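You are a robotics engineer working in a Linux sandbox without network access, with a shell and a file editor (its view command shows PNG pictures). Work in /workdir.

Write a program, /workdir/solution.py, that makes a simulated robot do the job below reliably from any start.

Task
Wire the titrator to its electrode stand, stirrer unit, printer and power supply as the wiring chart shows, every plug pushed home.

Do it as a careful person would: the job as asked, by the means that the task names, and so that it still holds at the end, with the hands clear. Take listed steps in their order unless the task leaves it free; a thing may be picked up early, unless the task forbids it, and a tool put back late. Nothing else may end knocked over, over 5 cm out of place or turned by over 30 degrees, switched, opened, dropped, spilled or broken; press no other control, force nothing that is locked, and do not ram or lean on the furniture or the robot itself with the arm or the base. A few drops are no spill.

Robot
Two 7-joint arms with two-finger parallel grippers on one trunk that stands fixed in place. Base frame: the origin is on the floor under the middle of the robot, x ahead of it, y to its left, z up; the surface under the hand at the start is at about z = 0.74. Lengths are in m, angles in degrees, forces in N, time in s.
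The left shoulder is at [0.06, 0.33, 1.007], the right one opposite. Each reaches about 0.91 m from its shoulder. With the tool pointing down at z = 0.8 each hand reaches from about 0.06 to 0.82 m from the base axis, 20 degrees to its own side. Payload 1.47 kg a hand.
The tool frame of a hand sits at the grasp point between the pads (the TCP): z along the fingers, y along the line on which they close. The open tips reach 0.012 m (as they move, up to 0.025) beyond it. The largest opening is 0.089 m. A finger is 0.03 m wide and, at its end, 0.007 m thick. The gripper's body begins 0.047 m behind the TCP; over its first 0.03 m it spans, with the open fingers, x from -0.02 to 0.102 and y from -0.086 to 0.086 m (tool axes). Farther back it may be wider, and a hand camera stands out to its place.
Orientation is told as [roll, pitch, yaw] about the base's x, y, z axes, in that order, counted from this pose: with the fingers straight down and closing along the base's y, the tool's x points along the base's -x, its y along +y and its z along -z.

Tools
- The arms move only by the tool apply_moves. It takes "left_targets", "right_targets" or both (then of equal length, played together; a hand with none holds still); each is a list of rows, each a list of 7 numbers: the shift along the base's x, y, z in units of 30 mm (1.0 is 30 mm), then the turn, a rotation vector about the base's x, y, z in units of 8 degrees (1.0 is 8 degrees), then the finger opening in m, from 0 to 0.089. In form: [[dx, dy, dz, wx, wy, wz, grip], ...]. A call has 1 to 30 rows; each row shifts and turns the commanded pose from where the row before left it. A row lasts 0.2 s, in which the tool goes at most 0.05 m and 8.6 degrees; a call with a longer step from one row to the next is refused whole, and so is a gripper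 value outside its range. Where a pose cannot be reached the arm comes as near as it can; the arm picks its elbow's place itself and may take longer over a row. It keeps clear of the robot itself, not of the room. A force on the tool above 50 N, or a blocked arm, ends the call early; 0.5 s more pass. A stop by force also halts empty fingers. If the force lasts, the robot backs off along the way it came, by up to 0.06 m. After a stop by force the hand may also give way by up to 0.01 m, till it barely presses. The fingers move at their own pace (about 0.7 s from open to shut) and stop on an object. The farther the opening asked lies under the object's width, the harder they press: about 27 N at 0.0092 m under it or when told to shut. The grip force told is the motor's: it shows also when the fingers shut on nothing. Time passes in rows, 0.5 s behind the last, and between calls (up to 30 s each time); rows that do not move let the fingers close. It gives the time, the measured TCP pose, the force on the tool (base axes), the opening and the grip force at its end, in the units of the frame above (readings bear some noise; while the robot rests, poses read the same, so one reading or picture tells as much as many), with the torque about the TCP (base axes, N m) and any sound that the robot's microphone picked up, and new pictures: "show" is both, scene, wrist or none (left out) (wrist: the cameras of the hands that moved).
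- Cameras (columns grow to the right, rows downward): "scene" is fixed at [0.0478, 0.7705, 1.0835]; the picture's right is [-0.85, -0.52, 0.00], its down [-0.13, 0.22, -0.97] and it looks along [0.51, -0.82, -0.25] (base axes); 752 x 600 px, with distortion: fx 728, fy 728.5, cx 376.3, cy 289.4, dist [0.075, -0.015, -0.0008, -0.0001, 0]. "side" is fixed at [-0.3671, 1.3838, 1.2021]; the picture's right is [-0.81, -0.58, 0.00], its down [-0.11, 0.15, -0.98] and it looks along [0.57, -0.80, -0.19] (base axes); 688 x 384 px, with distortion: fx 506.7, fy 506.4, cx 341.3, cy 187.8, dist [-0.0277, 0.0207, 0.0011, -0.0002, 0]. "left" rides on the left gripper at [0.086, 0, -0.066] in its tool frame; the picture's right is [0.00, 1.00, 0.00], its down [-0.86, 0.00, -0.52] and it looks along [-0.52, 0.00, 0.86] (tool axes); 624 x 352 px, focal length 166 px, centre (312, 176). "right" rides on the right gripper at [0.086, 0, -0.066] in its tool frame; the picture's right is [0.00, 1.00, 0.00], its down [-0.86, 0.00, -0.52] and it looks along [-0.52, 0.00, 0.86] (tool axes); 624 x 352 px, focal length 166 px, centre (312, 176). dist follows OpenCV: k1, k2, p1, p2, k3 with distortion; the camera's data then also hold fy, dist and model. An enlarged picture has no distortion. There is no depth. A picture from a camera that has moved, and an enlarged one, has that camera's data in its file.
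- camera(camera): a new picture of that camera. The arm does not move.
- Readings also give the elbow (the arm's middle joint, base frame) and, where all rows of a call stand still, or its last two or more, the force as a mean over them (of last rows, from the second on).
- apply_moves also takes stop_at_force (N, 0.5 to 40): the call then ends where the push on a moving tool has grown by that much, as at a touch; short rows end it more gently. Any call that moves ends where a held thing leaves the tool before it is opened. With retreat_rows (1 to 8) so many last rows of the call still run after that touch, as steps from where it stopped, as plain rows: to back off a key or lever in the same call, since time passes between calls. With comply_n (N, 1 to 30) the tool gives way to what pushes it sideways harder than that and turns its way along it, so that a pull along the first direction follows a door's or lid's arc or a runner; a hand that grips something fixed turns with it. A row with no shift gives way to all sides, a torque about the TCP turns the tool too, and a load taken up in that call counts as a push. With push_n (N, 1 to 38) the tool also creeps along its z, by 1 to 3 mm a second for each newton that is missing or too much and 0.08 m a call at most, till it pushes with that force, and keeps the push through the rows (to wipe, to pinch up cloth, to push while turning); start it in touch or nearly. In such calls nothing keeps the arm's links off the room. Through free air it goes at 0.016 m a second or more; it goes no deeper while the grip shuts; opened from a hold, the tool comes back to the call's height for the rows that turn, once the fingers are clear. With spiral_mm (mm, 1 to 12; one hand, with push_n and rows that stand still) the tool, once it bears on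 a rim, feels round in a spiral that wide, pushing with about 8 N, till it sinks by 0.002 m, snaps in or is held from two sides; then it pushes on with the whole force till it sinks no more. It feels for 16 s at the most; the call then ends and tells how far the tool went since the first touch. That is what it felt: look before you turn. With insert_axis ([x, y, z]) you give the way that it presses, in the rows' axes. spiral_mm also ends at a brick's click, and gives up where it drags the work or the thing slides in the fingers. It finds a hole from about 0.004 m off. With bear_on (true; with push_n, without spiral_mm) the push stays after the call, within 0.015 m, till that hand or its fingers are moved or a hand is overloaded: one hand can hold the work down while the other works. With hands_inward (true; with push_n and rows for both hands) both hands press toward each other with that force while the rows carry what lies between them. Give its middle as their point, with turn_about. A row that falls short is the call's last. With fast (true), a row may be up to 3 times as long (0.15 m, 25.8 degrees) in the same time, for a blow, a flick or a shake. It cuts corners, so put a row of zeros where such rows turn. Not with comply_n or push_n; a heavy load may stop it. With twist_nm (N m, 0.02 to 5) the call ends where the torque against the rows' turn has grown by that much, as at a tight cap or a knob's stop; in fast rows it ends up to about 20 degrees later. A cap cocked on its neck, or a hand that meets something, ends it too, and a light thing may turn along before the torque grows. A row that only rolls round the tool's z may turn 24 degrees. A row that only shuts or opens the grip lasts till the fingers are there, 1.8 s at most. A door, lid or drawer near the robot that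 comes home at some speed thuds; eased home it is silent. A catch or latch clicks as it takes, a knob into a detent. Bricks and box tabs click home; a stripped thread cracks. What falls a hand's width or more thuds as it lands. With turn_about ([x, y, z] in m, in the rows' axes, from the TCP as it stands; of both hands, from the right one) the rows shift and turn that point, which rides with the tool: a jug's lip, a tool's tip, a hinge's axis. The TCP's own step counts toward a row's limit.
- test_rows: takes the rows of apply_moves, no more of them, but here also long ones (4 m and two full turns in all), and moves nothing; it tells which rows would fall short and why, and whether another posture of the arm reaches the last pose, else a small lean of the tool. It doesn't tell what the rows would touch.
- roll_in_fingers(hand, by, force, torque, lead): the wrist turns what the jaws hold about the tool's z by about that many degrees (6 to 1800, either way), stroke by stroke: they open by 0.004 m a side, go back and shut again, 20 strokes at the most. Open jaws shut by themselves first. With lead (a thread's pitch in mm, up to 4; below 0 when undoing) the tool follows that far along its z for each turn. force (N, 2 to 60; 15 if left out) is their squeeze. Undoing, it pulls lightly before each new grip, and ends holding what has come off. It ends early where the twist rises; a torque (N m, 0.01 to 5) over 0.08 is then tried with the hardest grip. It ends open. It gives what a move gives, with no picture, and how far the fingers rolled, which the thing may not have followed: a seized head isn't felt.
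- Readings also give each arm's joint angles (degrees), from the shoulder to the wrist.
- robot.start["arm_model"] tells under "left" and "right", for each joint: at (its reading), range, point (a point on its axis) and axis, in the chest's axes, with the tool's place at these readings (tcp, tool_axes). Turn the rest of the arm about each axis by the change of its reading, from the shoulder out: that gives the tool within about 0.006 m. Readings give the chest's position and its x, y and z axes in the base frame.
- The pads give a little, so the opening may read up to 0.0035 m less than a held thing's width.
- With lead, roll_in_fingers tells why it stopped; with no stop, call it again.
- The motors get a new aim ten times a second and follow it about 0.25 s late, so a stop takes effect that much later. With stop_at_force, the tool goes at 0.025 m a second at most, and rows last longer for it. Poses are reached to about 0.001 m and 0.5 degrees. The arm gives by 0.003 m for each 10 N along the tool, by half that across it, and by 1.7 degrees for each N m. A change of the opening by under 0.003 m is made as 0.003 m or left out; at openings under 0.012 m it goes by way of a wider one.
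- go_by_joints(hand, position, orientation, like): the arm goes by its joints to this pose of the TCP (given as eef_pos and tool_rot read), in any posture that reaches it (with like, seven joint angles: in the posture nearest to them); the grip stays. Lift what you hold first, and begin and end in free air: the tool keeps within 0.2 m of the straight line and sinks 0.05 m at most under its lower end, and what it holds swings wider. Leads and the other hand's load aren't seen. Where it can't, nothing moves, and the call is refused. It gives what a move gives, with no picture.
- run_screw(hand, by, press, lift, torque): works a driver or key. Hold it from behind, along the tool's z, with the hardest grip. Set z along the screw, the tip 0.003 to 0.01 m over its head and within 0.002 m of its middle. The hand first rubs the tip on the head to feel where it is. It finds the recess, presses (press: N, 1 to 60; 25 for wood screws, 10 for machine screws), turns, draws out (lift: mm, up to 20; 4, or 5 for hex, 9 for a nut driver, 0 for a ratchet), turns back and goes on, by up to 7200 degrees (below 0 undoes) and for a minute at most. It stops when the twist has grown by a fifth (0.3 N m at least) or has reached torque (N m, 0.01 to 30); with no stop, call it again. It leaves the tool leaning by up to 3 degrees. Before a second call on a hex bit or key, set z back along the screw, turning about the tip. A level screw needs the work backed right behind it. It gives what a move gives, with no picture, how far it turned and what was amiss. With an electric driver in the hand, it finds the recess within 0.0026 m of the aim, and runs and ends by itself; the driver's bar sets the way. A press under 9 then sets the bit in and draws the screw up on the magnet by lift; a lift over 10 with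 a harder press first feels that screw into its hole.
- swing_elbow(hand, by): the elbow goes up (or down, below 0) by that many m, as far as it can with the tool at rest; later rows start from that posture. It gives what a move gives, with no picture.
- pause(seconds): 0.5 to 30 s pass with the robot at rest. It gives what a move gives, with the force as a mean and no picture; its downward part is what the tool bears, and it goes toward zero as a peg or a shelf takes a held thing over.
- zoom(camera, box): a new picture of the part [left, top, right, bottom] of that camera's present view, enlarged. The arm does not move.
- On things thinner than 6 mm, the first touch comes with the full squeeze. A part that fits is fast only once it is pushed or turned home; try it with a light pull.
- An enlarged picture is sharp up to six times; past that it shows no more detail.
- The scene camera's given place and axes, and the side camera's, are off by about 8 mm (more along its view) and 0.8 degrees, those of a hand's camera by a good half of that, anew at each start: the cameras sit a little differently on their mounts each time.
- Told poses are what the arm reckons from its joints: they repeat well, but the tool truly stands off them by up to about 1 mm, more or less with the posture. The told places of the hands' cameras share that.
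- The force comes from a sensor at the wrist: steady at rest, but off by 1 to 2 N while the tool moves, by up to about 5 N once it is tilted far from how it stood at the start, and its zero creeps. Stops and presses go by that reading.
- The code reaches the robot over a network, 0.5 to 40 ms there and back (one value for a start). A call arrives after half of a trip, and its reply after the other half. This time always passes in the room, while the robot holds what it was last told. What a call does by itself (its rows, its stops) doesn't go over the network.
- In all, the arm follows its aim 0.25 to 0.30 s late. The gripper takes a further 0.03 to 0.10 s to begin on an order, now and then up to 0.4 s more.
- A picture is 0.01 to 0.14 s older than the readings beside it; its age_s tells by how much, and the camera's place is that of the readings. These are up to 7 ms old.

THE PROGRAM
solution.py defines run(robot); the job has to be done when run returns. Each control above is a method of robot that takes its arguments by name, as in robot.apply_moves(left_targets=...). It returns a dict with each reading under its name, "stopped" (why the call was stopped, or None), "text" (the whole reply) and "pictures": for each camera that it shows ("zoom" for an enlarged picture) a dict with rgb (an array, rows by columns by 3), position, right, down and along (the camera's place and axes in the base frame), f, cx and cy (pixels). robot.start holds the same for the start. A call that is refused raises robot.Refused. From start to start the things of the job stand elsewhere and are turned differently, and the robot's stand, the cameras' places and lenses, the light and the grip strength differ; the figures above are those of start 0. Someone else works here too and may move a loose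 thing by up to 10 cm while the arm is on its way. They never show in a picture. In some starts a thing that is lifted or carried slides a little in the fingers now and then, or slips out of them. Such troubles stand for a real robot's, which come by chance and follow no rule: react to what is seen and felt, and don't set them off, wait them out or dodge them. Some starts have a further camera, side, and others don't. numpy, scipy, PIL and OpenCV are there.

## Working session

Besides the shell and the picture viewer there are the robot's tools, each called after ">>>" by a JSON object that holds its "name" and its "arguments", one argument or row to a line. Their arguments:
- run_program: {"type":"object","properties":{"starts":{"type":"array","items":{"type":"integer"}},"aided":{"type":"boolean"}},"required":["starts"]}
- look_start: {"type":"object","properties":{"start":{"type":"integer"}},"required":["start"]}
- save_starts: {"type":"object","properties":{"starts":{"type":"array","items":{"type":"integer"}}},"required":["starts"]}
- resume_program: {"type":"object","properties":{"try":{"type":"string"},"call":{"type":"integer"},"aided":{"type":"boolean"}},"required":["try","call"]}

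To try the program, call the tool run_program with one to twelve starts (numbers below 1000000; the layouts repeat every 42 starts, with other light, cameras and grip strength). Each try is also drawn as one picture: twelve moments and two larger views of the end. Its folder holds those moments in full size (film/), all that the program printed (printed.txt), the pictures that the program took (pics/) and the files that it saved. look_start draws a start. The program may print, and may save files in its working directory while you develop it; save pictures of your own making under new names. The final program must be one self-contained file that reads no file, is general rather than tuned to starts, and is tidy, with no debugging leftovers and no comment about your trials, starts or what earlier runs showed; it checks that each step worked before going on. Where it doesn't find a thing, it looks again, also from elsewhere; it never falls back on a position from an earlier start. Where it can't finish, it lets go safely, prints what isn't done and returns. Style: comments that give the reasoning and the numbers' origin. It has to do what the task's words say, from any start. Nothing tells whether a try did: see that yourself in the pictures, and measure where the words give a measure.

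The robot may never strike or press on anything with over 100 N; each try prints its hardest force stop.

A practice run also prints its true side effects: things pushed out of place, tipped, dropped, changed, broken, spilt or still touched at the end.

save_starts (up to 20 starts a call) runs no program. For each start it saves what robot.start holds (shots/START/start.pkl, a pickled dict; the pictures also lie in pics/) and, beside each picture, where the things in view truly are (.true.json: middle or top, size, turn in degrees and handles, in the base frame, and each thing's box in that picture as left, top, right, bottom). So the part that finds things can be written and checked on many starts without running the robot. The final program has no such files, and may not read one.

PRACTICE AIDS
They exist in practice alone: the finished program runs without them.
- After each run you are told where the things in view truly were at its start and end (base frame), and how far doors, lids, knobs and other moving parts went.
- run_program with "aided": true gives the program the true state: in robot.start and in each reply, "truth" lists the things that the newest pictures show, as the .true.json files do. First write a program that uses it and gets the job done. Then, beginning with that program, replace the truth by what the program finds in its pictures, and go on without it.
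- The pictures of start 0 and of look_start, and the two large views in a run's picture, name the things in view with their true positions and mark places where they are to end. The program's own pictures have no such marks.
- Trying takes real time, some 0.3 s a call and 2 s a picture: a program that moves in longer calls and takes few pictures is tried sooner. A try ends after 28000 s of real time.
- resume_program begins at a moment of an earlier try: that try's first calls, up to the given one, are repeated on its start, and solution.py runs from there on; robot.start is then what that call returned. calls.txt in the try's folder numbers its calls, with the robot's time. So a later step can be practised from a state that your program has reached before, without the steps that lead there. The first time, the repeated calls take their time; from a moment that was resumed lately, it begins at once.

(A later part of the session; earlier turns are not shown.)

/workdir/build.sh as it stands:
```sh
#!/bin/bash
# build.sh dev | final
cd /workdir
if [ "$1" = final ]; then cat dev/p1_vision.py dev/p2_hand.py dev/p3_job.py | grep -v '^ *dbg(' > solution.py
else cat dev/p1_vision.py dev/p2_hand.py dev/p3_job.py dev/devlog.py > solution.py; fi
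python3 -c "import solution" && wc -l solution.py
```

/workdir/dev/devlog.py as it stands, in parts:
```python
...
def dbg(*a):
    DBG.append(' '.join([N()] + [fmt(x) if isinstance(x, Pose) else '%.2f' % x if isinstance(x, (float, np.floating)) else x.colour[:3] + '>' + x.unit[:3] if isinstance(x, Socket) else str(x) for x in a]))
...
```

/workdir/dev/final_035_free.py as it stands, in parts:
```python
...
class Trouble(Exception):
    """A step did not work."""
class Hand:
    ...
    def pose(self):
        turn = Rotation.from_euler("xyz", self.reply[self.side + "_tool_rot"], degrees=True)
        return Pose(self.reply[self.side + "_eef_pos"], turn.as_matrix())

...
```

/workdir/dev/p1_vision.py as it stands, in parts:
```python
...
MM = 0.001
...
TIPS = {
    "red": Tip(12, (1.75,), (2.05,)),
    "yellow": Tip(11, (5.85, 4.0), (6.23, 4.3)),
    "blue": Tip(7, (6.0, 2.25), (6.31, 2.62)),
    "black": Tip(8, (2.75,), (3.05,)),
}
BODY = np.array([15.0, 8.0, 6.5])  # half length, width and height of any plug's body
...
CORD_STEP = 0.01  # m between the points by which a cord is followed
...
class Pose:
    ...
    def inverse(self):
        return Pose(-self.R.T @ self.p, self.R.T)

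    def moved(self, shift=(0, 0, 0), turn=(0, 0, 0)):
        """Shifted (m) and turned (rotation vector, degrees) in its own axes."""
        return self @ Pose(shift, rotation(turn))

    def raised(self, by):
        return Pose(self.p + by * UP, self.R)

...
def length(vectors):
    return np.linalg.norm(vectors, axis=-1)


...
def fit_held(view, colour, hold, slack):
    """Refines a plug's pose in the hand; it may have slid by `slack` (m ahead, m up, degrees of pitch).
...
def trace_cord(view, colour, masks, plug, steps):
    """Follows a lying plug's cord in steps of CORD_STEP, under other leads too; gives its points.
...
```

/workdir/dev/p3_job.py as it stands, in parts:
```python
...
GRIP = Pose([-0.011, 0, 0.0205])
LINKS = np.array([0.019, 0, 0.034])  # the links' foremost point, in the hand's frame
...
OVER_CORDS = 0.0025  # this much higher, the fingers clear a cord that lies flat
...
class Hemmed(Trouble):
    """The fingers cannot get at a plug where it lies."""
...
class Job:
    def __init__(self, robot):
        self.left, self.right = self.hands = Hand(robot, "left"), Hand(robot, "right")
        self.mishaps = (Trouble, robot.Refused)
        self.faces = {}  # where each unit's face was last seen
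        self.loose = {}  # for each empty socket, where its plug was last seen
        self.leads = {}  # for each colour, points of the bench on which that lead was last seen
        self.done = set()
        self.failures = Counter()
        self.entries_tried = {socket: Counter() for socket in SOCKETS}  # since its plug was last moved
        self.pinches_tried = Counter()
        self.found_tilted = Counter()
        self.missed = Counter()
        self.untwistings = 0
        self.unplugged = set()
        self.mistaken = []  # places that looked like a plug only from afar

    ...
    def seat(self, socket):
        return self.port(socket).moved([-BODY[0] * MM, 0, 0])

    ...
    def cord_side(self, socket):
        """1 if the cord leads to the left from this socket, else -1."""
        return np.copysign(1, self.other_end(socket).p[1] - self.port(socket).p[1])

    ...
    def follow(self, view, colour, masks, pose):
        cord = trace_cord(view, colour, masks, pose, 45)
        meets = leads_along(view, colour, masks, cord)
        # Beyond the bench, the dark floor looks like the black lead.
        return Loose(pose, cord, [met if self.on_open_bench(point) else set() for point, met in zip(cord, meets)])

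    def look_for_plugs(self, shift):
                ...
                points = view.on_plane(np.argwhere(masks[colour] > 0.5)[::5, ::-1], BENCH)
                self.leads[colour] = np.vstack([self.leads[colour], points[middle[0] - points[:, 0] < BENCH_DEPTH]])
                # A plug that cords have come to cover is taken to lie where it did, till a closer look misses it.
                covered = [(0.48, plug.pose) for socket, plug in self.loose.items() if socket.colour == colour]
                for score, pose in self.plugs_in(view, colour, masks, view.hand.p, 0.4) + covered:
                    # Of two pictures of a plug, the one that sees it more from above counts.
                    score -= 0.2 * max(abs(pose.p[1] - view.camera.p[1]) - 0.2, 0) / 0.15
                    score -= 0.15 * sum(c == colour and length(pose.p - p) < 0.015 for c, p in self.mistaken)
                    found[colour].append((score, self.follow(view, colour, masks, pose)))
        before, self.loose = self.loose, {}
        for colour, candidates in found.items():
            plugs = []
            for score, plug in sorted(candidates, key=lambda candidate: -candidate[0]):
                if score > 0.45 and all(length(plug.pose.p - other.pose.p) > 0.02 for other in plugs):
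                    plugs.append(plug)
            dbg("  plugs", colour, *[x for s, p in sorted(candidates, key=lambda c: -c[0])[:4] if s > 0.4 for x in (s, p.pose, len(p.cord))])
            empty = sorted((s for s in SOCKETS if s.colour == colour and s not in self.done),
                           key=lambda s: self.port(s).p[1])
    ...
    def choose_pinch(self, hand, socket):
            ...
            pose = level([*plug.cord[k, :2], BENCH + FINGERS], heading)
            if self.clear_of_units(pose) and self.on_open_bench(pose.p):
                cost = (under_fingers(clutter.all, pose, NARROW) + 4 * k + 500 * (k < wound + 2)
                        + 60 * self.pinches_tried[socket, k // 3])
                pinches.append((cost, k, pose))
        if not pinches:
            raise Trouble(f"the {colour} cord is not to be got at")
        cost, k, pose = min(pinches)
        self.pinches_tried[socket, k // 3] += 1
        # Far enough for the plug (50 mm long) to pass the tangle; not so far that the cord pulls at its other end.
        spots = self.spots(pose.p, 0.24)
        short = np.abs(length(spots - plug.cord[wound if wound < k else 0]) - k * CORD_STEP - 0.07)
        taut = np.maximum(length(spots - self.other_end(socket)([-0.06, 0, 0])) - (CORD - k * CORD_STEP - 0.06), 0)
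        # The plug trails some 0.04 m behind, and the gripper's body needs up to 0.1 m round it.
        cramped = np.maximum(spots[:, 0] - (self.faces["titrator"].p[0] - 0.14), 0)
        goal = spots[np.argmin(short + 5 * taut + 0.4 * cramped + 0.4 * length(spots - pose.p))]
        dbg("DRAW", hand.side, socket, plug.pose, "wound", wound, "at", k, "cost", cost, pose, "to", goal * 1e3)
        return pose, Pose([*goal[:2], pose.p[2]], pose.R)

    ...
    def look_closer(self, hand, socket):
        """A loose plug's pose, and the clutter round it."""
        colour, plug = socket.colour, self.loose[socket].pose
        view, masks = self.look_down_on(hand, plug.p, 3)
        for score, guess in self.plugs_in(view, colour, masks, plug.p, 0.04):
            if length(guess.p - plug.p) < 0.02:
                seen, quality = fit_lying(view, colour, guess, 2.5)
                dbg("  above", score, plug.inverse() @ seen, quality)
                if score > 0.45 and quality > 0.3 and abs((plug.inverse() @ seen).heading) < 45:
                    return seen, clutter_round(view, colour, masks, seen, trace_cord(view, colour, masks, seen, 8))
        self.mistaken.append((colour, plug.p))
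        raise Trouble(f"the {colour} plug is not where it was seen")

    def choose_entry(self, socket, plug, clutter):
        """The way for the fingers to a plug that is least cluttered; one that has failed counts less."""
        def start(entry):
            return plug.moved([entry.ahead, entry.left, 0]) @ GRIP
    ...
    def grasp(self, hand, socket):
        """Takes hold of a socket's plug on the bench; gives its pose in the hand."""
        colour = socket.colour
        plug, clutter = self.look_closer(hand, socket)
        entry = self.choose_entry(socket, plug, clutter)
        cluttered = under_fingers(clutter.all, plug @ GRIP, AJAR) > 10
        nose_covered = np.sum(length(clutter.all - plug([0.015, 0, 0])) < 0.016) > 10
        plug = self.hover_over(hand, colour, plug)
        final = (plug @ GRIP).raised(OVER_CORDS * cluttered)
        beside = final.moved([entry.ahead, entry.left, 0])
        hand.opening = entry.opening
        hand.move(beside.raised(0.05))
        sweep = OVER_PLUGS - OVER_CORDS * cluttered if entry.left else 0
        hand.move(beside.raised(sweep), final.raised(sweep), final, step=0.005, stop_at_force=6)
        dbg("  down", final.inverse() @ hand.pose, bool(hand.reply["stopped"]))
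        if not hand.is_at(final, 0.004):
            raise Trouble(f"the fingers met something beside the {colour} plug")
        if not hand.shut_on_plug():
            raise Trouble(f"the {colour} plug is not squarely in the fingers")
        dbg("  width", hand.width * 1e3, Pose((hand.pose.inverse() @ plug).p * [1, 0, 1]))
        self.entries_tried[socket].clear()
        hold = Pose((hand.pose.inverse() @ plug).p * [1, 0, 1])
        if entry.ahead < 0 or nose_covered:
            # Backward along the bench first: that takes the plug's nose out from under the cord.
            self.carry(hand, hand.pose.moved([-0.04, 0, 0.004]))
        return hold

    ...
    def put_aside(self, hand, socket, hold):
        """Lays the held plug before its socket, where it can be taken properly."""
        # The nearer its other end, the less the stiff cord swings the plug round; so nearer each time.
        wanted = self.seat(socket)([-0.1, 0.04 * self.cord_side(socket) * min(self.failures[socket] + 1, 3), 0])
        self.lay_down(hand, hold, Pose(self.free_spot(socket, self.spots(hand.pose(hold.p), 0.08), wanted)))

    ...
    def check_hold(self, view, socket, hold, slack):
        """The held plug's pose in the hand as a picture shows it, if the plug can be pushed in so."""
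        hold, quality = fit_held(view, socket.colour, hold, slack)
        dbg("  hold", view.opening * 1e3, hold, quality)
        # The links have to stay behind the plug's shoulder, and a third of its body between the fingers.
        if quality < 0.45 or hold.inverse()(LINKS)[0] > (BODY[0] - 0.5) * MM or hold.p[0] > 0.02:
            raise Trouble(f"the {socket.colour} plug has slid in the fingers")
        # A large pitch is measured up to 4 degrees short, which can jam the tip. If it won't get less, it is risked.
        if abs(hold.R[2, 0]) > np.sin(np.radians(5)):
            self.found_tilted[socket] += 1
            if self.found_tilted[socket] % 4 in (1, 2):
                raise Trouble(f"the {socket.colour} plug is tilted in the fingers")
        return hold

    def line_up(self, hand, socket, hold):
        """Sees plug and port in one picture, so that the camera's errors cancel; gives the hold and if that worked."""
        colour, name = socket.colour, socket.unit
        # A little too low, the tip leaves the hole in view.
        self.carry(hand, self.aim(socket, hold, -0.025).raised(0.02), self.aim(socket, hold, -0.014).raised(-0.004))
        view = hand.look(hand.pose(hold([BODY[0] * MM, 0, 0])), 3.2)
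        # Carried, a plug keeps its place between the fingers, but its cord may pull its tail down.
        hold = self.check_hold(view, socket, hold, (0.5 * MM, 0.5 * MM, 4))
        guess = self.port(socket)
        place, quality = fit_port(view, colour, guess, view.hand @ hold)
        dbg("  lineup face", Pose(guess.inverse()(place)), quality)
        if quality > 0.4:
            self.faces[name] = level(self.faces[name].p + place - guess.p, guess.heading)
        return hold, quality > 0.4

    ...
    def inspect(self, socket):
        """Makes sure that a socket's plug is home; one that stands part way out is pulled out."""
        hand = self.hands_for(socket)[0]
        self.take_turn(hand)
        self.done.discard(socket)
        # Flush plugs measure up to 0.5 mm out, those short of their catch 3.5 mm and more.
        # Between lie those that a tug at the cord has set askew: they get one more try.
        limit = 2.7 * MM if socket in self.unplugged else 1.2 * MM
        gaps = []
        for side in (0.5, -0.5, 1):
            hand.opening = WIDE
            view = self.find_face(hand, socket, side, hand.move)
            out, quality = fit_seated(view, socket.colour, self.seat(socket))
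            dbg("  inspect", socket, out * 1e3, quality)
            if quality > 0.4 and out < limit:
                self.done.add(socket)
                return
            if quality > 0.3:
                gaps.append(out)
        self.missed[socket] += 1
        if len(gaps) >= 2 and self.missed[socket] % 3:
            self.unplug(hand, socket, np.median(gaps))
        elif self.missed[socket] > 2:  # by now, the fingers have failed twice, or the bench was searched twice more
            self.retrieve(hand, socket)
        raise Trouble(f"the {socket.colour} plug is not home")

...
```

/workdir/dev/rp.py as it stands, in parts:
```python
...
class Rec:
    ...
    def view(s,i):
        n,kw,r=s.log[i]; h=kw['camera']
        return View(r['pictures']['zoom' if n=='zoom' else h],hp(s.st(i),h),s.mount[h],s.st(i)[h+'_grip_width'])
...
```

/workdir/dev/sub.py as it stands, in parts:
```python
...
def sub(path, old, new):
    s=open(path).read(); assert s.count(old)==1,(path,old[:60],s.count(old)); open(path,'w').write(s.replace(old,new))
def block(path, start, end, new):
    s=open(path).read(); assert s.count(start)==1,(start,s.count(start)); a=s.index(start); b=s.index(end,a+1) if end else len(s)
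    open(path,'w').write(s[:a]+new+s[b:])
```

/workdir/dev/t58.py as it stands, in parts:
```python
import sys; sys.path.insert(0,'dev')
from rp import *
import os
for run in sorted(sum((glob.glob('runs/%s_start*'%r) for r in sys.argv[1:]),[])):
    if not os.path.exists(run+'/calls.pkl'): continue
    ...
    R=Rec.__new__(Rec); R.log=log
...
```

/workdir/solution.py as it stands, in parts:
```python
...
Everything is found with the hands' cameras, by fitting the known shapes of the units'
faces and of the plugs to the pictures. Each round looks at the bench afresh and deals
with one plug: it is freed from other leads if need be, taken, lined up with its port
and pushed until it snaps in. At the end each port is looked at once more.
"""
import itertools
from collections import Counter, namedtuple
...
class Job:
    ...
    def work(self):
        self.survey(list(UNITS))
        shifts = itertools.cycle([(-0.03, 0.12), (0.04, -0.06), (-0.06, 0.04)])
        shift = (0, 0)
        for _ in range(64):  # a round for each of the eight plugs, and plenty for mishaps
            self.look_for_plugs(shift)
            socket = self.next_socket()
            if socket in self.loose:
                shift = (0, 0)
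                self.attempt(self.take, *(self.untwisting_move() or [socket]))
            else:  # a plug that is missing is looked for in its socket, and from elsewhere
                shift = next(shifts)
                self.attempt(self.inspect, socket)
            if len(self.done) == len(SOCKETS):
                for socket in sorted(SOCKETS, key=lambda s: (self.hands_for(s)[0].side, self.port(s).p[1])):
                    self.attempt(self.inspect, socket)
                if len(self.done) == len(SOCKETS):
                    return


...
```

```bash
cd /workdir && cp dev/p3_job.py dev/p3_job_038.py && PYTHONPATH=dev python3 - <<'EOF'
from sub import *
sub(J,'''        self.found_tilted = Counter()
''','''        self.found_tilted = Counter()
        self.held_too_deep = set()
''')
# draws grow
sub(J,'''        self.pinches_tried[socket, k // 3] += 1
        # Far enough for the plug (50 mm long) to pass the tangle; not so far that the cord pulls at its other end.
        spots = self.spots(pose.p, 0.24)
        short = np.abs(length(spots - plug.cord[wound if wound < k else 0]) - k * CORD_STEP - 0.07)
''','''        # Far enough for the plug (50 mm long) to pass the tangle, and farther where the cord has sprung back before;
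        # not so far that the cord pulls at its other end.
        far = 0.07 + 0.03 * (sum(count for (tried, _), count in self.pinches_tried.items() if tried == socket) % 3)
        self.pinches_tried[socket, k // 3] += 1
        spots = self.spots(pose.p, 0.24)
        short = np.abs(length(spots - plug.cord[wound if wound < k else 0]) - k * CORD_STEP - far)
''')
sub(J,'''        self.mistaken.append((colour, plug.p))
        raise Trouble(f"the {colour} plug is not where it was seen")
''','''        self.mistaken.append((colour, plug.p))
        # If a long cord still ends here, its plug lies under others and has to be drawn out.
        if len(trace_cord(view, colour, masks, plug, 8)) > 6 and len(self.loose[socket].cord) > 30:
            raise Hemmed(f"the {colour} plug is not to be made out")
        raise Trouble(f"the {colour} plug is not where it was seen")
''')
sub(J,'''        final = (plug @ GRIP).raised(OVER_CORDS * cluttered)
''','''        final = (plug @ GRIP).moved([-0.005 * (socket in self.held_too_deep), 0, 0]).raised(OVER_CORDS * cluttered)
''')
sub(J,'''        # The nearer its other end, the less the stiff cord swings the plug round; so nearer each time.
        wanted = self.seat(socket)([-0.1, 0.04 * self.cord_side(socket) * min(self.failures[socket] + 1, 3), 0])
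''','''        # Toward its other end, where the stiff cord swings the plug round less; and elsewhere each time.
        tries = self.failures[socket]
        wanted = self.seat(socket)([-0.1 - 0.04 * (tries % 2), 0.04 * self.cord_side(socket) * (1 + tries % 3), 0])
''')
block(J,'''        hold, quality = fit_held(view, socket.colour, hold, slack)
''','''    def line_up(''','''        seen, quality = fit_held(view, socket.colour, hold, slack)
        dbg("  hold", view.opening * 1e3, seen, quality)
        # The links have to stay behind the plug's shoulder, and a third of its body between the fingers.
        if quality < 0.45 or seen.p[0] > 0.021:
            self.held_too_deep.discard(socket)
            raise Trouble(f"the {socket.colour} plug has slid in the fingers")
        if seen.inverse()(LINKS)[0] > (BODY[0] - 0.5) * MM:
            self.held_too_deep.add(socket)
            raise Trouble(f"the {socket.colour} plug sits too deep in the fingers")
        # A pitch that offsets the tip's end by a millimetre can jam it, and a plug that has swung far
        # nose up looks from behind as if it had only slid back. If that won't get better, it is risked.
        if abs(seen.R[2, 0]) * TIPS[socket.colour].length > 0.95 or hold.p[0] - seen.p[0] > 0.0025:
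            self.found_tilted[socket] += 1
            if self.found_tilted[socket] % 4 in (1, 2):
                raise Trouble(f"the {socket.colour} plug is tilted in the fingers")
        return seen

''')
sub(J,'''        elif self.missed[socket] > 2:  # by now, the fingers have failed twice, or the bench was searched twice more
''','''        elif self.missed[socket] > 1:  # by now, the bench was searched from elsewhere too
''')
sub(J,'''                    found[colour].append((score, self.follow(view, colour, masks, pose)))
''','''                    plug = self.follow(view, colour, masks, pose)
                    # What has no cord is more likely a shadow.
                    found[colour].append((score - 0.1 * (len(plug.cord) < 5), plug))
''')
EOF
sed -n '/def check_hold/,/def line_up/p' dev/p3_job.py; cat dev/sub.py
```

```text
    def check_hold(self, view, socket, hold, slack):
        """The held plug's pose in the hand as a picture shows it, if the plug can be pushed in so."""
        seen, quality = fit_held(view, socket.colour, hold, slack)
        dbg("  hold", view.opening * 1e3, seen, quality)
        # The links have to stay behind the plug's shoulder, and a third of its body between the fingers.
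        if quality < 0.45 or seen.p[0] > 0.021:
            self.held_too_deep.discard(socket)
            raise Trouble(f"the {socket.colour} plug has slid in the fingers")
        if seen.inverse()(LINKS)[0] > (BODY[0] - 0.5) * MM:
            self.held_too_deep.add(socket)
            raise Trouble(f"the {socket.colour} plug sits too deep in the fingers")
        # A pitch that offsets the tip's end by a millimetre can jam it, and a plug that has swung far
        # nose up looks from behind as if it had only slid back. If that won't get better, it is risked.
        if abs(seen.R[2, 0]) * TIPS[socket.colour].length > 0.95 or hold.p[0] - seen.p[0] > 0.0025:
            self.found_tilted[socket] += 1
            if self.found_tilted[socket] % 4 in (1, 2):
                raise Trouble(f"the {socket.colour} plug is tilted in the fingers")
        return seen

    def line_up(self, hand, socket, hold):
H='dev/p2_hand.py'; J='dev/p3_job.py'; V='dev/p1_vision.py'
def sub(path, old, new):
    s=open(path).read(); assert s.count(old)==1,(path,old[:60],s.count(old)); open(path,'w').write(s.replace(old,new))
def block(path, start, end, new):
    s=open(path).read(); assert s.count(start)==1,(start,s.count(start)); a=s.index(start); b=s.index(end,a+1) if end else len(s)
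    open(path,'w').write(s[:a]+new+s[b:])
```

```bash
cd /workdir && PYTHONPATH=dev python3 - <<'EOF'
from sub import *
sub(V,'''faces and of the plugs to the pictures. Each round looks at the bench afresh and deals
with one plug: it is freed from other leads if need be, taken, lined up with its port
and pushed until it snaps in. At the end each port is looked at once more.
''','''faces and of the plugs to the pictures. Each round looks at the bench afresh and deals
with one plug: it is freed from other leads if need be, taken, lined up with its port
and pushed until it snaps in. The leads are completed in the order that the task names,
the power supply's last. At the end each port is looked at once more.
''')
sub(J,"for _ in range(64):","for _ in range(60):")
EOF
./build.sh final && python3 dev/unused.py; awk 'length>120' solution.py | head; python3 -m pyflakes solution.py 2>&1 | head; wc -l solution.py; grep -n "dbg\|truth" solution.py | head; ./build.sh dev && python3 -c "import ast;ast.parse(open('solution.py').read())"
```

```text
1780 solution.py
long lines []
['        def is_open(entry):', '        print("Stopped:", trouble)', '            print(f"Not done: the {socket.colour} lead is not plugged into the {socket.unit}.")']
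python3.13: No module named pyflakes
1780 solution.py
1842 solution.py
```

>>> {"name": "run_program", "arguments": {
  "starts": [314,316,319,321,295,297,280,281,282,283,284,285],
  "aided": true
}}

```text
start 314: the program ran to its end; ended at 2695 s after 1428 calls; force stops 0; side effects: none; picture: runs/039_start314/film.png
truly, at the start (base frame, m): red lead middle [0.481, 0.097, 0.744]; red plug middle [0.592, 0.124, 0.747], turned -90.0 degrees; red plug middle [0.59, 0.068, 0.746], turned -90.0 degrees; yellow lead middle [0.496, 0.224, 0.743]; yellow plug middle [0.598, 0.267, 0.746], turned -81.0 degrees; yellow plug middle [0.607, 0.212, 0.746], turned -81.0 degrees; blue lead middle [0.372, -0.327, 0.736]; blue plug middle [0.48, -0.314, 0.746], turned -98.0 degrees; blue plug middle [0.472, -0.37, 0.746], turned -98.0 degrees; black lead middle [0.439, -0.022, 0.743]; black plug middle [0.55, -0.034, 0.746], turned -111.0 degrees; black plug middle [0.529, -0.086, 0.746], turned -111.0 degrees; printer middle [0.709, -0.252, 0.787], turned -86.0 degrees; power supply middle [0.701, -0.372, 0.779], turned -90.0 degrees; titrator middle [0.726, -0.054, 0.821], turned -90.0 degrees
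truly, at the end (base frame, m): red lead middle [0.515, 0.055, 0.756]; red plug middle [0.519, 0.117, 0.746], turned 21.0 degrees; red plug middle [0.642, 0.04, 0.785], turned -89.0 degrees; yellow lead middle [0.538, 0.057, 0.762]; yellow plug middle [0.653, 0.14, 0.785], turned -89.0 degrees; yellow plug middle [0.641, -0.036, 0.785], turned -89.0 degrees; blue lead middle [0.533, -0.193, 0.758]; blue plug middle [0.641, -0.112, 0.785], turned -90.0 degrees; blue plug middle [0.624, -0.257, 0.785], turned -86.0 degrees; black lead middle [0.52, -0.253, 0.757]; black plug middle [0.64, -0.15, 0.785], turned -89.0 degrees; black plug middle [0.615, -0.372, 0.785], turned -90.0 degrees
Not done: the red lead is not plugged into the electrode stand.

start 316: the program ran to its end; ended at 753 s after 426 calls; force stops 0; side effects: none; picture: runs/039_start316/film.png
truly, at the start (base frame, m): red lead middle [0.286, 0.064, 0.744]; red plug middle [0.387, 0.017, 0.747], turned -129.0 degrees; red plug middle [0.354, -0.025, 0.746], turned -129.0 degrees; yellow lead middle [0.334, 0.148, 0.743]; yellow plug middle [0.43, 0.201, 0.746], turned -73.0 degrees; yellow plug middle [0.448, 0.148, 0.746], turned -73.0 degrees; blue lead middle [0.232, -0.352, 0.738]; blue plug middle [0.323, -0.29, 0.746], turned -71.0 degrees; blue plug middle [0.341, -0.343, 0.746], turned -71.0 degrees; black lead middle [0.313, -0.043, 0.742]; black plug middle [0.422, -0.041, 0.746], turned -103.0 degrees; black plug middle [0.41, -0.096, 0.746], turned -102.0 degrees; stirrer unit middle [0.573, 0.15, 0.779], turned -88.0 degrees; titrator middle [0.585, -0.047, 0.821], turned -88.0 degrees; electrode stand middle [0.559, 0.278, 0.85], turned -96.0 degrees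; printer middle [0.563, -0.251, 0.787], turned -97.0 degrees
truly, at the end (base frame, m): red lead middle [0.385, 0.162, 0.758]; red plug middle [0.477, 0.286, 0.785], turned -95.0 degrees; red plug middle [0.498, 0.045, 0.785], turned -88.0 degrees; yellow lead middle [0.393, 0.04, 0.757]; yellow plug middle [0.489, 0.146, 0.785], turned -88.0 degrees; yellow plug middle [0.5, -0.031, 0.785], turned -88.0 degrees; blue lead middle [0.382, -0.151, 0.757]; blue plug middle [0.501, -0.107, 0.785], turned -88.0 degrees; blue plug middle [0.48, -0.241, 0.785], turned -97.0 degrees; black lead middle [0.398, -0.266, 0.757]; black plug middle [0.503, -0.145, 0.785], turned -88.0 degrees; black plug middle [0.503, -0.38, 0.785], turned -90.0 degrees; power supply middle [0.588, -0.38, 0.779], turned -90.0 degrees; electrode stand middle [0.559, 0.278, 0.85], turned -96.0 degrees

start 319: the program ran to its end; ended at 805 s after 429 calls; force stops 0; side effects: none; picture: runs/039_start319/film.png
truly, at the start (base frame, m): red lead middle [0.381, 0.005, 0.742]; red plug middle [0.463, 0.082, 0.746], turned -61.0 degrees; red plug middle [0.49, 0.033, 0.746], turned -61.0 degrees; yellow lead middle [0.33, 0.225, 0.742]; yellow plug middle [0.442, 0.232, 0.746], turned -101.0 degrees; yellow plug middle [0.431, 0.177, 0.746], turned -101.0 degrees; blue lead middle [0.329, -0.349, 0.742]; blue plug middle [0.437, -0.332, 0.746], turned -96.0 degrees; blue plug middle [0.431, -0.388, 0.746], turned -96.0 degrees; black lead middle [0.341, -0.1, 0.744]; black plug middle [0.451, -0.083, 0.747], turned -97.0 degrees; black plug middle [0.443, -0.141, 0.746], turned -96.0 degrees; titrator middle [0.618, -0.052, 0.821], turned -87.0 degrees; stirrer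 unit middle [0.638, 0.155, 0.779], turned -90.0 degrees; electrode stand middle [0.618, 0.275, 0.85], turned -86.0 degrees; printer middle [0.613, -0.252, 0.787], turned -92.0 degrees
truly, at the end (base frame, m): red lead middle [0.428, 0.137, 0.758]; red plug middle [0.535, 0.269, 0.785], turned -86.0 degrees; red plug middle [0.53, 0.039, 0.785], turned -88.0 degrees; yellow lead middle [0.432, 0.068, 0.758]; yellow plug middle [0.555, 0.155, 0.785], turned -90.0 degrees; yellow plug middle [0.533, -0.037, 0.785], turned -88.0 degrees; blue lead middle [0.425, -0.177, 0.757]; blue plug middle [0.535, -0.113, 0.785], turned -87.0 degrees; blue plug middle [0.528, -0.248, 0.785], turned -92.0 degrees; black lead middle [0.427, -0.264, 0.759]; black plug middle [0.537, -0.15, 0.785], turned -88.0 degrees; black plug middle [0.532, -0.372, 0.785], turned -93.0 degrees; power supply middle [0.618, -0.376, 0.779], turned -92.0 degrees

start 321: the program ran to its end; ended at 884 s after 473 calls; force stops 0; side effects: none; picture: runs/039_start321/film.png
truly, at the start (base frame, m): red lead middle [0.501, 0.05, 0.743]; red plug middle [0.608, 0.069, 0.746], turned -95.0 degrees; red plug middle [0.61, 0.011, 0.746], turned -95.0 degrees; yellow lead middle [0.484, 0.214, 0.744]; yellow plug middle [0.575, 0.279, 0.746], turned -68.0 degrees; yellow plug middle [0.596, 0.227, 0.746], turned -68.0 degrees; blue lead middle [0.404, -0.179, 0.743]; blue plug middle [0.509, -0.221, 0.746], turned -125.0 degrees; blue plug middle [0.47, -0.261, 0.746], turned -125.0 degrees; black lead middle [0.411, -0.094, 0.743]; black plug middle [0.491, -0.017, 0.747], turned -63.0 degrees; black plug middle [0.517, -0.067, 0.746], turned -62.0 degrees; printer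 middle [0.729, -0.204, 0.787], turned -96.0 degrees; power supply middle [0.738, -0.33, 0.779], turned -90.0 degrees
truly, at the end (base frame, m): red lead middle [0.546, 0.197, 0.757]; red plug middle [0.655, 0.33, 0.785], turned -90.0 degrees; red plug middle [0.655, 0.095, 0.785], turned -90.0 degrees; yellow lead middle [0.543, 0.108, 0.759]; yellow plug middle [0.646, 0.205, 0.785], turned -92.0 degrees; yellow plug middle [0.655, 0.019, 0.785], turned -91.0 degrees; blue lead middle [0.541, -0.12, 0.757]; blue plug middle [0.653, -0.057, 0.784], turned -90.0 degrees; blue plug middle [0.644, -0.195, 0.785], turned -96.0 degrees; black lead middle [0.546, -0.218, 0.757]; black plug middle [0.653, -0.095, 0.786], turned -90.0 degrees; black plug middle [0.653, -0.33, 0.785], turned -90.0 degrees

start 295: the program ran to its end; ended at 774 s after 409 calls; force stops 0; side effects: none; picture: runs/039_start295/film.png
truly, at the start (base frame, m): red lead middle [0.4, 0.107, 0.744]; red plug middle [0.512, 0.107, 0.746], turned -102.0 degrees; red plug middle [0.501, 0.057, 0.747], turned -106.0 degrees; yellow lead middle [0.416, 0.334, 0.742]; yellow plug middle [0.509, 0.395, 0.746], turned -72.0 degrees; yellow plug middle [0.527, 0.342, 0.746], turned -72.0 degrees; blue lead middle [0.438, -0.113, 0.743]; blue plug middle [0.546, -0.14, 0.746], turned -125.0 degrees; blue plug middle [0.514, -0.186, 0.746], turned -125.0 degrees; black lead middle [0.388, -0.01, 0.742]; black plug middle [0.496, -0.029, 0.746], turned -114.0 degrees; black plug middle [0.473, -0.08, 0.746], turned -114.0 degrees; stirrer unit middle [0.68, 0.243, 0.779], turned -85.0 degrees; titrator middle [0.645, 0.045, 0.821], turned -91.0 degrees; electrode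 stand middle [0.688, 0.38, 0.85], turned -90.0 degrees; printer middle [0.672, -0.163, 0.787], turned -92.0 degrees
truly, at the end (base frame, m): red lead middle [0.477, 0.267, 0.757]; red plug middle [0.605, 0.38, 0.785], turned -90.0 degrees; red plug middle [0.563, 0.141, 0.785], turned -91.0 degrees; yellow lead middle [0.469, 0.147, 0.757]; yellow plug middle [0.597, 0.236, 0.785], turned -85.0 degrees; yellow plug middle [0.562, 0.065, 0.785], turned -91.0 degrees; blue lead middle [0.467, -0.095, 0.757]; blue plug middle [0.559, -0.011, 0.785], turned -90.0 degrees; blue plug middle [0.587, -0.16, 0.785], turned -92.0 degrees; black lead middle [0.458, -0.157, 0.758]; black plug middle [0.559, -0.049, 0.786], turned -90.0 degrees; black plug middle [0.569, -0.282, 0.785], turned -108.0 degrees

start 297: the program ran to its end; ended at 880 s after 454 calls; force stops 0; side effects: none; picture: runs/039_start297/film.png
truly, at the start (base frame, m): red lead middle [0.35, 0.043, 0.743]; red plug middle [0.435, 0.116, 0.746], turned -63.0 degrees; red plug middle [0.461, 0.066, 0.746], turned -63.0 degrees; yellow lead middle [0.387, 0.504, 0.742]; yellow plug middle [0.499, 0.497, 0.746], turned -108.0 degrees; yellow plug middle [0.481, 0.444, 0.746], turned -108.0 degrees; blue lead middle [0.34, -0.135, 0.743]; blue plug middle [0.446, -0.166, 0.747], turned -121.0 degrees; blue plug middle [0.417, -0.213, 0.746], turned -121.0 degrees; black lead middle [0.352, -0.084, 0.744]; black plug middle [0.429, -0.005, 0.747], turned -61.0 degrees; black plug middle [0.459, -0.054, 0.746], turned -60.0 degrees; printer middle [0.606, -0.098, 0.787], turned -96.0 degrees; titrator middle [0.634, 0.103, 0.821], turned -92.0 degrees; stirrer unit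 middle [0.625, 0.307, 0.779], turned -82.0 degrees; power supply middle [0.624, -0.232, 0.779], turned -90.0 degrees
truly, at the end (base frame, m): red lead middle [0.441, 0.325, 0.756]; red plug middle [0.542, 0.432, 0.785], turned -90.0 degrees; red plug middle [0.554, 0.201, 0.785], turned -92.0 degrees; yellow lead middle [0.437, 0.204, 0.757]; yellow plug middle [0.543, 0.296, 0.785], turned -82.0 degrees; yellow plug middle [0.551, 0.125, 0.785], turned -93.0 degrees; blue lead middle [0.427, -0.015, 0.756]; blue plug middle [0.546, 0.049, 0.785], turned -91.0 degrees; blue plug middle [0.523, -0.089, 0.785], turned -96.0 degrees; black lead middle [0.436, -0.104, 0.76]; black plug middle [0.545, 0.011, 0.785], turned -92.0 degrees; black plug middle [0.538, -0.232, 0.785], turned -90.0 degrees; electrode stand middle [0.625, 0.433, 0.85], turned -90.0 degrees

start 280: the program ran to its end; ended at 877 s after 458 calls; force stops 0; side effects: none; picture: runs/039_start280/film.png
truly, at the start (base frame, m): red lead middle [0.374, 0.081, 0.742]; red plug middle [0.478, 0.125, 0.746], turned -81.0 degrees; red plug middle [0.486, 0.07, 0.746], turned -81.0 degrees; yellow lead middle [0.269, 0.264, 0.735]; yellow plug middle [0.379, 0.28, 0.746], turned -96.0 degrees; yellow plug middle [0.373, 0.225, 0.746], turned -96.0 degrees; blue lead middle [0.384, -0.22, 0.747]; blue plug middle [0.5, -0.232, 0.746], turned -120.0 degrees; blue plug middle [0.472, -0.28, 0.746], turned -120.0 degrees; black lead middle [0.357, -0.122, 0.742]; black plug middle [0.467, -0.124, 0.746], turned -106.0 degrees; black plug middle [0.452, -0.178, 0.746], turned -106.0 degrees; printer middle [0.638, -0.255, 0.787], turned -90.0 degrees; titrator middle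 [0.627, -0.05, 0.821], turned -91.0 degrees; power supply middle [0.638, -0.38, 0.779], turned -90.0 degrees; stirrer unit middle [0.611, 0.155, 0.779], turned -87.0 degrees
truly, at the end (base frame, m): red lead middle [0.425, 0.158, 0.757]; red plug middle [0.517, 0.278, 0.785], turned -92.0 degrees; red plug middle [0.546, 0.047, 0.785], turned -92.0 degrees; yellow lead middle [0.426, 0.055, 0.757]; yellow plug middle [0.528, 0.15, 0.785], turned -87.0 degrees; yellow plug middle [0.544, -0.029, 0.785], turned -92.0 degrees; blue lead middle [0.439, -0.186, 0.762]; blue plug middle [0.54, -0.105, 0.785], turned -91.0 degrees; blue plug middle [0.553, -0.255, 0.785], turned -90.0 degrees; black lead middle [0.44, -0.272, 0.757]; black plug middle [0.539, -0.143, 0.785], turned -92.0 degrees; black plug middle [0.553, -0.38, 0.785], turned -89.0 degrees; power supply middle [0.638, -0.38, 0.779], turned -90.0 degrees

start 281: the program ran to its end; ended at 684 s after 377 calls; force stops 0; side effects: none; picture: runs/039_start281/film.png
truly, at the start (base frame, m): red lead middle [0.281, -0.066, 0.742]; red plug middle [0.383, -0.02, 0.746], turned -80.0 degrees; red plug middle [0.393, -0.075, 0.746], turned -80.0 degrees; yellow lead middle [0.271, 0.274, 0.742]; yellow plug middle [0.382, 0.262, 0.746], turned -111.0 degrees; yellow plug middle [0.362, 0.209, 0.746], turned -111.0 degrees; blue lead middle [0.269, -0.441, 0.742]; blue plug middle [0.34, -0.357, 0.746], turned -55.0 degrees; blue plug middle [0.372, -0.403, 0.746], turned -55.0 degrees; black lead middle [0.336, -0.153, 0.744]; black plug middle [0.458, -0.189, 0.746], turned -118.0 degrees; black plug middle [0.432, -0.239, 0.746], turned -118.0 degrees; stirrer unit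 middle [0.576, 0.105, 0.779], turned -99.0 degrees; printer middle [0.577, -0.31, 0.787], turned -93.0 degrees; electrode stand middle [0.588, 0.23, 0.85], turned -90.0 degrees; titrator middle [0.581, -0.098, 0.821], turned -89.0 degrees
truly, at the end (base frame, m): red lead middle [0.393, 0.119, 0.757]; red plug middle [0.505, 0.23, 0.785], turned -90.0 degrees; red plug middle [0.497, -0.004, 0.785], turned -89.0 degrees; yellow lead middle [0.388, 0.023, 0.757]; yellow plug middle [0.494, 0.118, 0.785], turned -99.0 degrees; yellow plug middle [0.497, -0.08, 0.785], turned -89.0 degrees; blue lead middle [0.387, -0.225, 0.757]; blue plug middle [0.496, -0.156, 0.785], turned -89.0 degrees; blue plug middle [0.492, -0.306, 0.785], turned -93.0 degrees; black lead middle [0.373, -0.311, 0.76]; black plug middle [0.497, -0.194, 0.785], turned -89.0 degrees; black plug middle [0.482, -0.434, 0.785], turned -93.0 degrees; power supply middle [0.568, -0.439, 0.779], turned -93.0 degrees; printer middle [0.578, -0.31, 0.787], turned -93.0 degrees

start 282: the program ran to its end; ended at 749 s after 425 calls; force stops 0; side effects: none; picture: runs/039_start282/film.png
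truly, at the start (base frame, m): red lead middle [0.301, -0.058, 0.743]; red plug middle [0.397, 0.003, 0.746], turned -73.0 degrees; red plug middle [0.411, -0.051, 0.746], turned -74.0 degrees; yellow lead middle [0.238, 0.27, 0.739]; yellow plug middle [0.349, 0.278, 0.746], turned -101.0 degrees; yellow plug middle [0.339, 0.223, 0.746], turned -101.0 degrees; blue lead middle [0.298, -0.297, 0.743]; blue plug middle [0.408, -0.289, 0.746], turned -98.0 degrees; blue plug middle [0.4, -0.336, 0.746], turned -99.0 degrees; black lead middle [0.307, -0.13, 0.743]; black plug middle [0.412, -0.092, 0.747], turned -85.0 degrees; black plug middle [0.417, -0.152, 0.746], turned -89.0 degrees; printer middle [0.581, -0.251, 0.787], turned -92.0 degrees; titrator middle [0.573, -0.044, 0.821], turned -90.0 degrees; power supply middle [0.58, -0.379, 0.779], turned -96.0 degrees; stirrer unit middle [0.551, 0.162, 0.779], turned -96.0 degrees
truly, at the end (base frame, m): red lead middle [0.381, 0.161, 0.759]; red plug middle [0.487, 0.282, 0.785], turned -79.0 degrees; red plug middle [0.491, 0.052, 0.785], turned -91.0 degrees; yellow lead middle [0.371, 0.069, 0.755]; yellow plug middle [0.468, 0.171, 0.785], turned -97.0 degrees; yellow plug middle [0.49, -0.024, 0.785], turned -91.0 degrees; blue lead middle [0.384, -0.178, 0.757]; blue plug middle [0.487, -0.1, 0.785], turned -90.0 degrees; blue plug middle [0.496, -0.248, 0.785], turned -92.0 degrees; black lead middle [0.386, -0.249, 0.758]; black plug middle [0.487, -0.139, 0.785], turned -90.0 degrees; black plug middle [0.496, -0.371, 0.785], turned -96.0 degrees; power supply middle [0.581, -0.379, 0.779], turned -96.0 degrees; electrode stand middle [0.569, 0.298, 0.85], turned -79.0 degrees

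start 283: the program ran to its end; ended at 845 s after 443 calls; force stops 0; side effects: none; picture: runs/039_start283/film.png
truly, at the start (base frame, m): red lead middle [0.273, 0.067, 0.743]; red plug middle [0.373, 0.118, 0.746], turned -77.0 degrees; red plug middle [0.386, 0.064, 0.747], turned -77.0 degrees; yellow lead middle [0.234, 0.38, 0.739]; yellow plug middle [0.345, 0.373, 0.746], turned -108.0 degrees; yellow plug middle [0.327, 0.32, 0.746], turned -108.0 degrees; blue lead middle [0.282, -0.195, 0.742]; blue plug middle [0.391, -0.207, 0.746], turned -108.0 degrees; blue plug middle [0.368, -0.257, 0.746], turned -112.0 degrees; black lead middle [0.314, -0.025, 0.744]; black plug middle [0.428, -0.015, 0.746], turned -100.0 degrees; black plug middle [0.408, -0.073, 0.746], turned -100.0 degrees; stirrer unit middle [0.588, 0.255, 0.779], turned -90.0 degrees; electrode stand middle [0.582, 0.377, 0.85], turned -86.0 degrees; printer middle [0.548, -0.143, 0.787], turned -89.0 degrees; titrator middle [0.573, 0.05, 0.821], turned -91.0 degrees
truly, at the end (base frame, m): red lead middle [0.386, 0.257, 0.758]; red plug middle [0.499, 0.372, 0.785], turned -86.0 degrees; red plug middle [0.492, 0.147, 0.785], turned -92.0 degrees; yellow lead middle [0.387, 0.165, 0.761]; yellow plug middle [0.504, 0.255, 0.785], turned -90.0 degrees; yellow plug middle [0.49, 0.072, 0.785], turned -92.0 degrees; blue lead middle [0.366, -0.073, 0.756]; blue plug middle [0.486, -0.005, 0.785], turned -91.0 degrees; blue plug middle [0.463, -0.145, 0.786], turned -88.0 degrees; black lead middle [0.387, -0.167, 0.757]; black plug middle [0.485, -0.043, 0.785], turned -91.0 degrees; black plug middle [0.495, -0.281, 0.785], turned -88.0 degrees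; electrode stand middle [0.582, 0.377, 0.85], turned -86.0 degrees; power supply middle [0.581, -0.278, 0.779], turned -88.0 degrees

start 284: the program ran to its end; ended at 661 s after 369 calls; force stops 0; side effects: none; picture: runs/039_start284/film.png
truly, at the start (base frame, m): red lead middle [0.302, 0.26, 0.742]; red plug middle [0.414, 0.268, 0.746], turned -100.0 degrees; red plug middle [0.403, 0.213, 0.746], turned -100.0 degrees; yellow lead middle [0.241, 0.428, 0.742]; yellow plug middle [0.353, 0.42, 0.746], turned -109.0 degrees; yellow plug middle [0.335, 0.367, 0.746], turned -109.0 degrees; blue lead middle [0.286, -0.212, 0.742]; blue plug middle [0.396, -0.219, 0.746], turned -108.0 degrees; blue plug middle [0.378, -0.272, 0.746], turned -108.0 degrees; black lead middle [0.271, -0.017, 0.742]; black plug middle [0.364, 0.042, 0.746], turned -72.0 degrees; black plug middle [0.381, -0.011, 0.746], turned -72.0 degrees; printer middle [0.525, -0.152, 0.787], turned -88.0 degrees; stirrer unit middle [0.537, 0.254, 0.779], turned -91.0 degrees; titrator middle [0.527, 0.058, 0.821], turned -87.0 degrees; electrode stand middle [0.538, 0.38, 0.85], turned -90.0 degrees
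truly, at the end (base frame, m): red lead middle [0.34, 0.267, 0.757]; red plug middle [0.455, 0.38, 0.785], turned -90.0 degrees; red plug middle [0.44, 0.149, 0.785], turned -88.0 degrees; yellow lead middle [0.34, 0.157, 0.757]; yellow plug middle [0.453, 0.255, 0.785], turned -91.0 degrees; yellow plug middle [0.443, 0.073, 0.785], turned -88.0 degrees; blue lead middle [0.336, -0.078, 0.756]; blue plug middle [0.445, -0.003, 0.785], turned -87.0 degrees; blue plug middle [0.44, -0.155, 0.785], turned -88.0 degrees; black lead middle [0.346, -0.166, 0.757]; black plug middle [0.447, -0.041, 0.785], turned -87.0 degrees; black plug middle [0.453, -0.28, 0.785], turned -91.0 degrees; electrode stand middle [0.538, 0.38, 0.85], turned -90.0 degrees; power supply middle [0.538, -0.28, 0.779], turned -90.0 degrees; stirrer unit middle [0.537, 0.254, 0.779], turned -91.0 degrees

start 285: the program ran to its end; ended at 635 s after 344 calls; force stops 0; side effects: none; picture: runs/039_start285/film.png
truly, at the start (base frame, m): red lead middle [0.364, 0.089, 0.742]; red plug middle [0.475, 0.075, 0.746], turned -112.0 degrees; red plug middle [0.455, 0.023, 0.746], turned -112.0 degrees; yellow lead middle [0.406, 0.296, 0.742]; yellow plug middle [0.518, 0.297, 0.746], turned -104.0 degrees; yellow plug middle [0.504, 0.243, 0.746], turned -104.0 degrees; blue lead middle [0.392, -0.212, 0.744]; blue plug middle [0.501, -0.222, 0.746], turned -109.0 degrees; blue plug middle [0.484, -0.276, 0.746], turned -108.0 degrees; black lead middle [0.41, -0.081, 0.742]; black plug middle [0.509, -0.031, 0.746], turned -78.0 degrees; black plug middle [0.521, -0.086, 0.746], turned -78.0 degrees; stirrer unit middle [0.678, 0.192, 0.779], turned -89.0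 degrees; titrator middle [0.688, 0.0, 0.821], turned -90.0 degrees; electrode stand middle [0.665, 0.331, 0.85], turned -97.0 degrees
truly, at the end (base frame, m): red lead middle [0.488, 0.225, 0.756]; red plug middle [0.582, 0.34, 0.785], turned -97.0 degrees; red plug middle [0.605, 0.095, 0.785], turned -90.0 degrees; yellow lead middle [0.49, 0.101, 0.757]; yellow plug middle [0.595, 0.191, 0.785], turned -89.0 degrees; yellow plug middle [0.605, 0.019, 0.785], turned -90.0 degrees; blue lead middle [0.496, -0.128, 0.758]; blue plug middle [0.603, -0.057, 0.785], turned -90.0 degrees; blue plug middle [0.603, -0.205, 0.785], turned -90.0 degrees; black lead middle [0.476, -0.209, 0.757]; black plug middle [0.603, -0.095, 0.785], turned -90.0 degrees; black plug middle [0.558, -0.332, 0.785], turned -98.0 degrees
```

```bash
cd /workdir && python3 dev/ev.py 039 | cut -c1-200 | awk '/TROUBLE/{c[$0]++} {print}' | head -120
```

```text
039_start280 connects 12 calls 459 real 1501 home 2 2 2 2 2 3 1 1 | 
    entries 31:36,0,30(7/304) 138:-36,0,30(0/284) 162:36,0,30(4/277) 268:0,32,23(0/189)
    [126] TROUBLE there is no room beside the blue plug
    [148] TROUBLE the blue plug is not squarely in the fingers
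    [178] TROUBLE the blue plug is tilted in the fingers
    [285] TROUBLE the yellow plug is tilted in the fingers
039_start281 connects 9 calls 378 real 1293 home 2 2 2 1 1 3 2 1 | 
    entries 78:24,0,30(0/334)
    [320] TROUBLE there is no room beside the black plug
039_start282 connects 11 calls 426 real 1388 home 1 3 1 3 2 2 2 2 | 
    entries 302:0,-32,30(0/243)
039_start283 connects 12 calls 444 real 1486 home 2 2 1 2 1 2 1 1 | 
    entries 58:12,0,30(0/50) 220:12,0,30(0/152) 296:36,0,23(3/218) 333:0,0,23(0/18)
    [384] TROUBLE there is no room beside the black plug
039_start284 connects 9 calls 370 real 1267 home 2 2 3 2 2 1 1 2 | 
    entries 245:-24,0,30(2/137) 322:-36,0,30(0/315)
    [122] TROUBLE the red plug is tilted in the fingers
039_start285 connects 8 calls 345 real 1245 home 1 2 3 2 3 2 3 2 | 
    entries 142:-48,0,30(5/206) 296:-12,0,30(0/18)
039_start295 connects 10 calls 410 real 1418 home 2 2 2 1 2 2 1 3 | 
    [164] TROUBLE there is no room beside the red plug
    [348] TROUBLE there is no room beside the black plug
039_start297 connects 12 calls 455 real 1533 home 1 1 2 2 2 3 2 1 | 
    entries 58:24,0,30(0/130) 83:24,0,30(2/102) 146:12,0,23(2/168) 222:0,-32,23(0/172)
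    [396] TROUBLE there is no room beside the black plug
039_start314 connects 56 calls 1429 real 4546 home 1 3 1 1 -27 1 2 1 | Not done: the red lead is not plugged into the electrode stand.
    entries 231:0,32,30(0/201) 248:0,32,30(0/211) 284:0,32,30(0/143) 342:-36,0,30(0/175) 362:36,0,30(0/179) 396:-24,0,30(0/129) 456:24,0,30(0/71) 513:0,32,23(144/292) 600:0,32,30(0/202) 640:-48,0,23(8
    [238] TROUBLE the fingers met something beside the red plug
    [255] TROUBLE the fingers met something beside the red plug
    [274] TROUBLE the red plug lies badly
    [301] TROUBLE the red plug is tilted in the fingers
    [332] TROUBLE the red plug is tilted in the fingers
    [352] TROUBLE the red plug is not squarely in the fingers
    [367] TROUBLE the red plug has moved
    [386] TROUBLE the red plug lies badly
    [405] TROUBLE the red plug is not squarely in the fingers
    [503] TROUBLE the black plug lies badly
    [523] TROUBLE the black plug is not squarely in the fingers
    [534] TROUBLE the black plug is not home
    [561] TROUBLE the black plug is not home
    [588] TROUBLE the black plug is not home
    [650] TROUBLE the red plug is not squarely in the fingers
    [668] TROUBLE the red plug lies badly
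    [700] TROUBLE the red plug has slid in the fingers
    [753] pushed False 38.04 slid 29.51
    [761] TROUBLE the red plug does not go home
    [780] TROUBLE the red plug is not squarely in the fingers
    [797] TROUBLE the fingers met something beside the red plug
    [816] TROUBLE the red plug lies badly
    [835] TROUBLE the red plug is not squarely in the fingers
    [854] TROUBLE the red plug is not squarely in the fingers
    [873] TROUBLE the red plug lies badly
    [892] TROUBLE the red plug is not squarely in the fingers
    [919] TROUBLE the red plug has slid in the fingers
    [931] TROUBLE the red plug is not where it was seen
    [942] TROUBLE the red plug is not home
    [963] TROUBLE the red plug is not to be made out
    [989] TROUBLE the red plug has slid in the fingers
    [1016] TROUBLE the red plug is tilted in the fingers
    [1043] TROUBLE the red plug is tilted in the fingers
    [1069] TROUBLE the red plug is not to be made out
    [1095] TROUBLE the red plug is not to be made out
    [1122] TROUBLE the red plug has slid in the fingers
    [1142] TROUBLE the red plug is not squarely in the fingers
    [1162] TROUBLE the red plug is not squarely in the fingers
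    [1181] TROUBLE the red plug lies badly
    [1201] TROUBLE the red plug is not squarely in the fingers
    [1221] TROUBLE the red plug is not squarely in the fingers
    [1240] TROUBLE the red plug lies badly
    [1260] TROUBLE the red plug is not squarely in the fingers
    [1280] TROUBLE the red plug is not squarely in the fingers
    [1299] TROUBLE the red plug lies badly
    [1319] TROUBLE the red plug is not squarely in the fingers
    [1339] TROUBLE the red plug is not squarely in the fingers
    [1358] TROUBLE the red plug lies badly
    [1378] TROUBLE the red plug is not squarely in the fingers
    [1398] TROUBLE the red plug is not squarely in the fingers
    [1407] TROUBLE the red cord is not to be got at
    [1427] TROUBLE the red plug is not squarely in the fingers
039_start316 connects 11 calls 427 real 1442 home 3 1 1 2 1 1 2 2 | 
    entries 38:24,0,30(0/108) 118:0,-32,23(0/327) 159:24,0,30(0/129) 314:-12,0,30(0/56)
    [251] TROUBLE there is no room beside the yellow plug
    [304] TROUBLE the fingers met something beside the blue plug
    [370] TROUBLE the black plug is not to be made out
039_start319 connects 11 calls 430 real 1424 home 1 1 1 2 2 3 2 1 | 
    entries 236:24,0,30(0/122) 277:12,0,30(0/128) 316:-24,0,30(0/137)
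    [203] TROUBLE there is no room beside the red plug
    [224] TROUBLE the red plug is out of reach
    [371] TROUBLE the black plug is not to be made out
039_start321 connects 13 calls 474 real 1534 home 2 2 2 3 3 1 2 2 | 
    entries 163:-48,0,30(0/270) 185:-36,0,30(0/249) 385:-12,0,23(0/120) 422:-12,0,30(0/235)
    [85] TROUBLE the plug slipped out of the fingers
    [110] TROUBLE the red plug is out of reach
    [173] TROUBLE the black plug is not squarely in the fingers
    [261] TROUBLE the red plug is out of reach
```

```bash
cd /workdir && python3 dev/t58.py 039 | grep -v big | cut -c1-220 | head -30; grep -n "survey" runs/039_start314/dbg.txt | cut -c1-330 | head -12
```

```text
039_start280
039_start281
039_start282
039_start283
039_start284
039_start285
039_start295
039_start297
039_start314 sti 13mm -2deg; ele 6mm -5deg;
039_start316
039_start319
039_start321
5:[21] survey sti 0.88 [654.3 130.4 786.0|0.0 0.0 3.0] tit 0.87 [656.0 -56.9 786.0|0.0 0.0 0.0] pri 0.85 [638.0 -255.6 786.0|0.0 0.0 0.0] pow 0.79 [629.0 -369.4 786.0|0.0 0.0 0.0] ele 0.74 [664.2 277.3 786.0|0.0 0.0 6.0]
```

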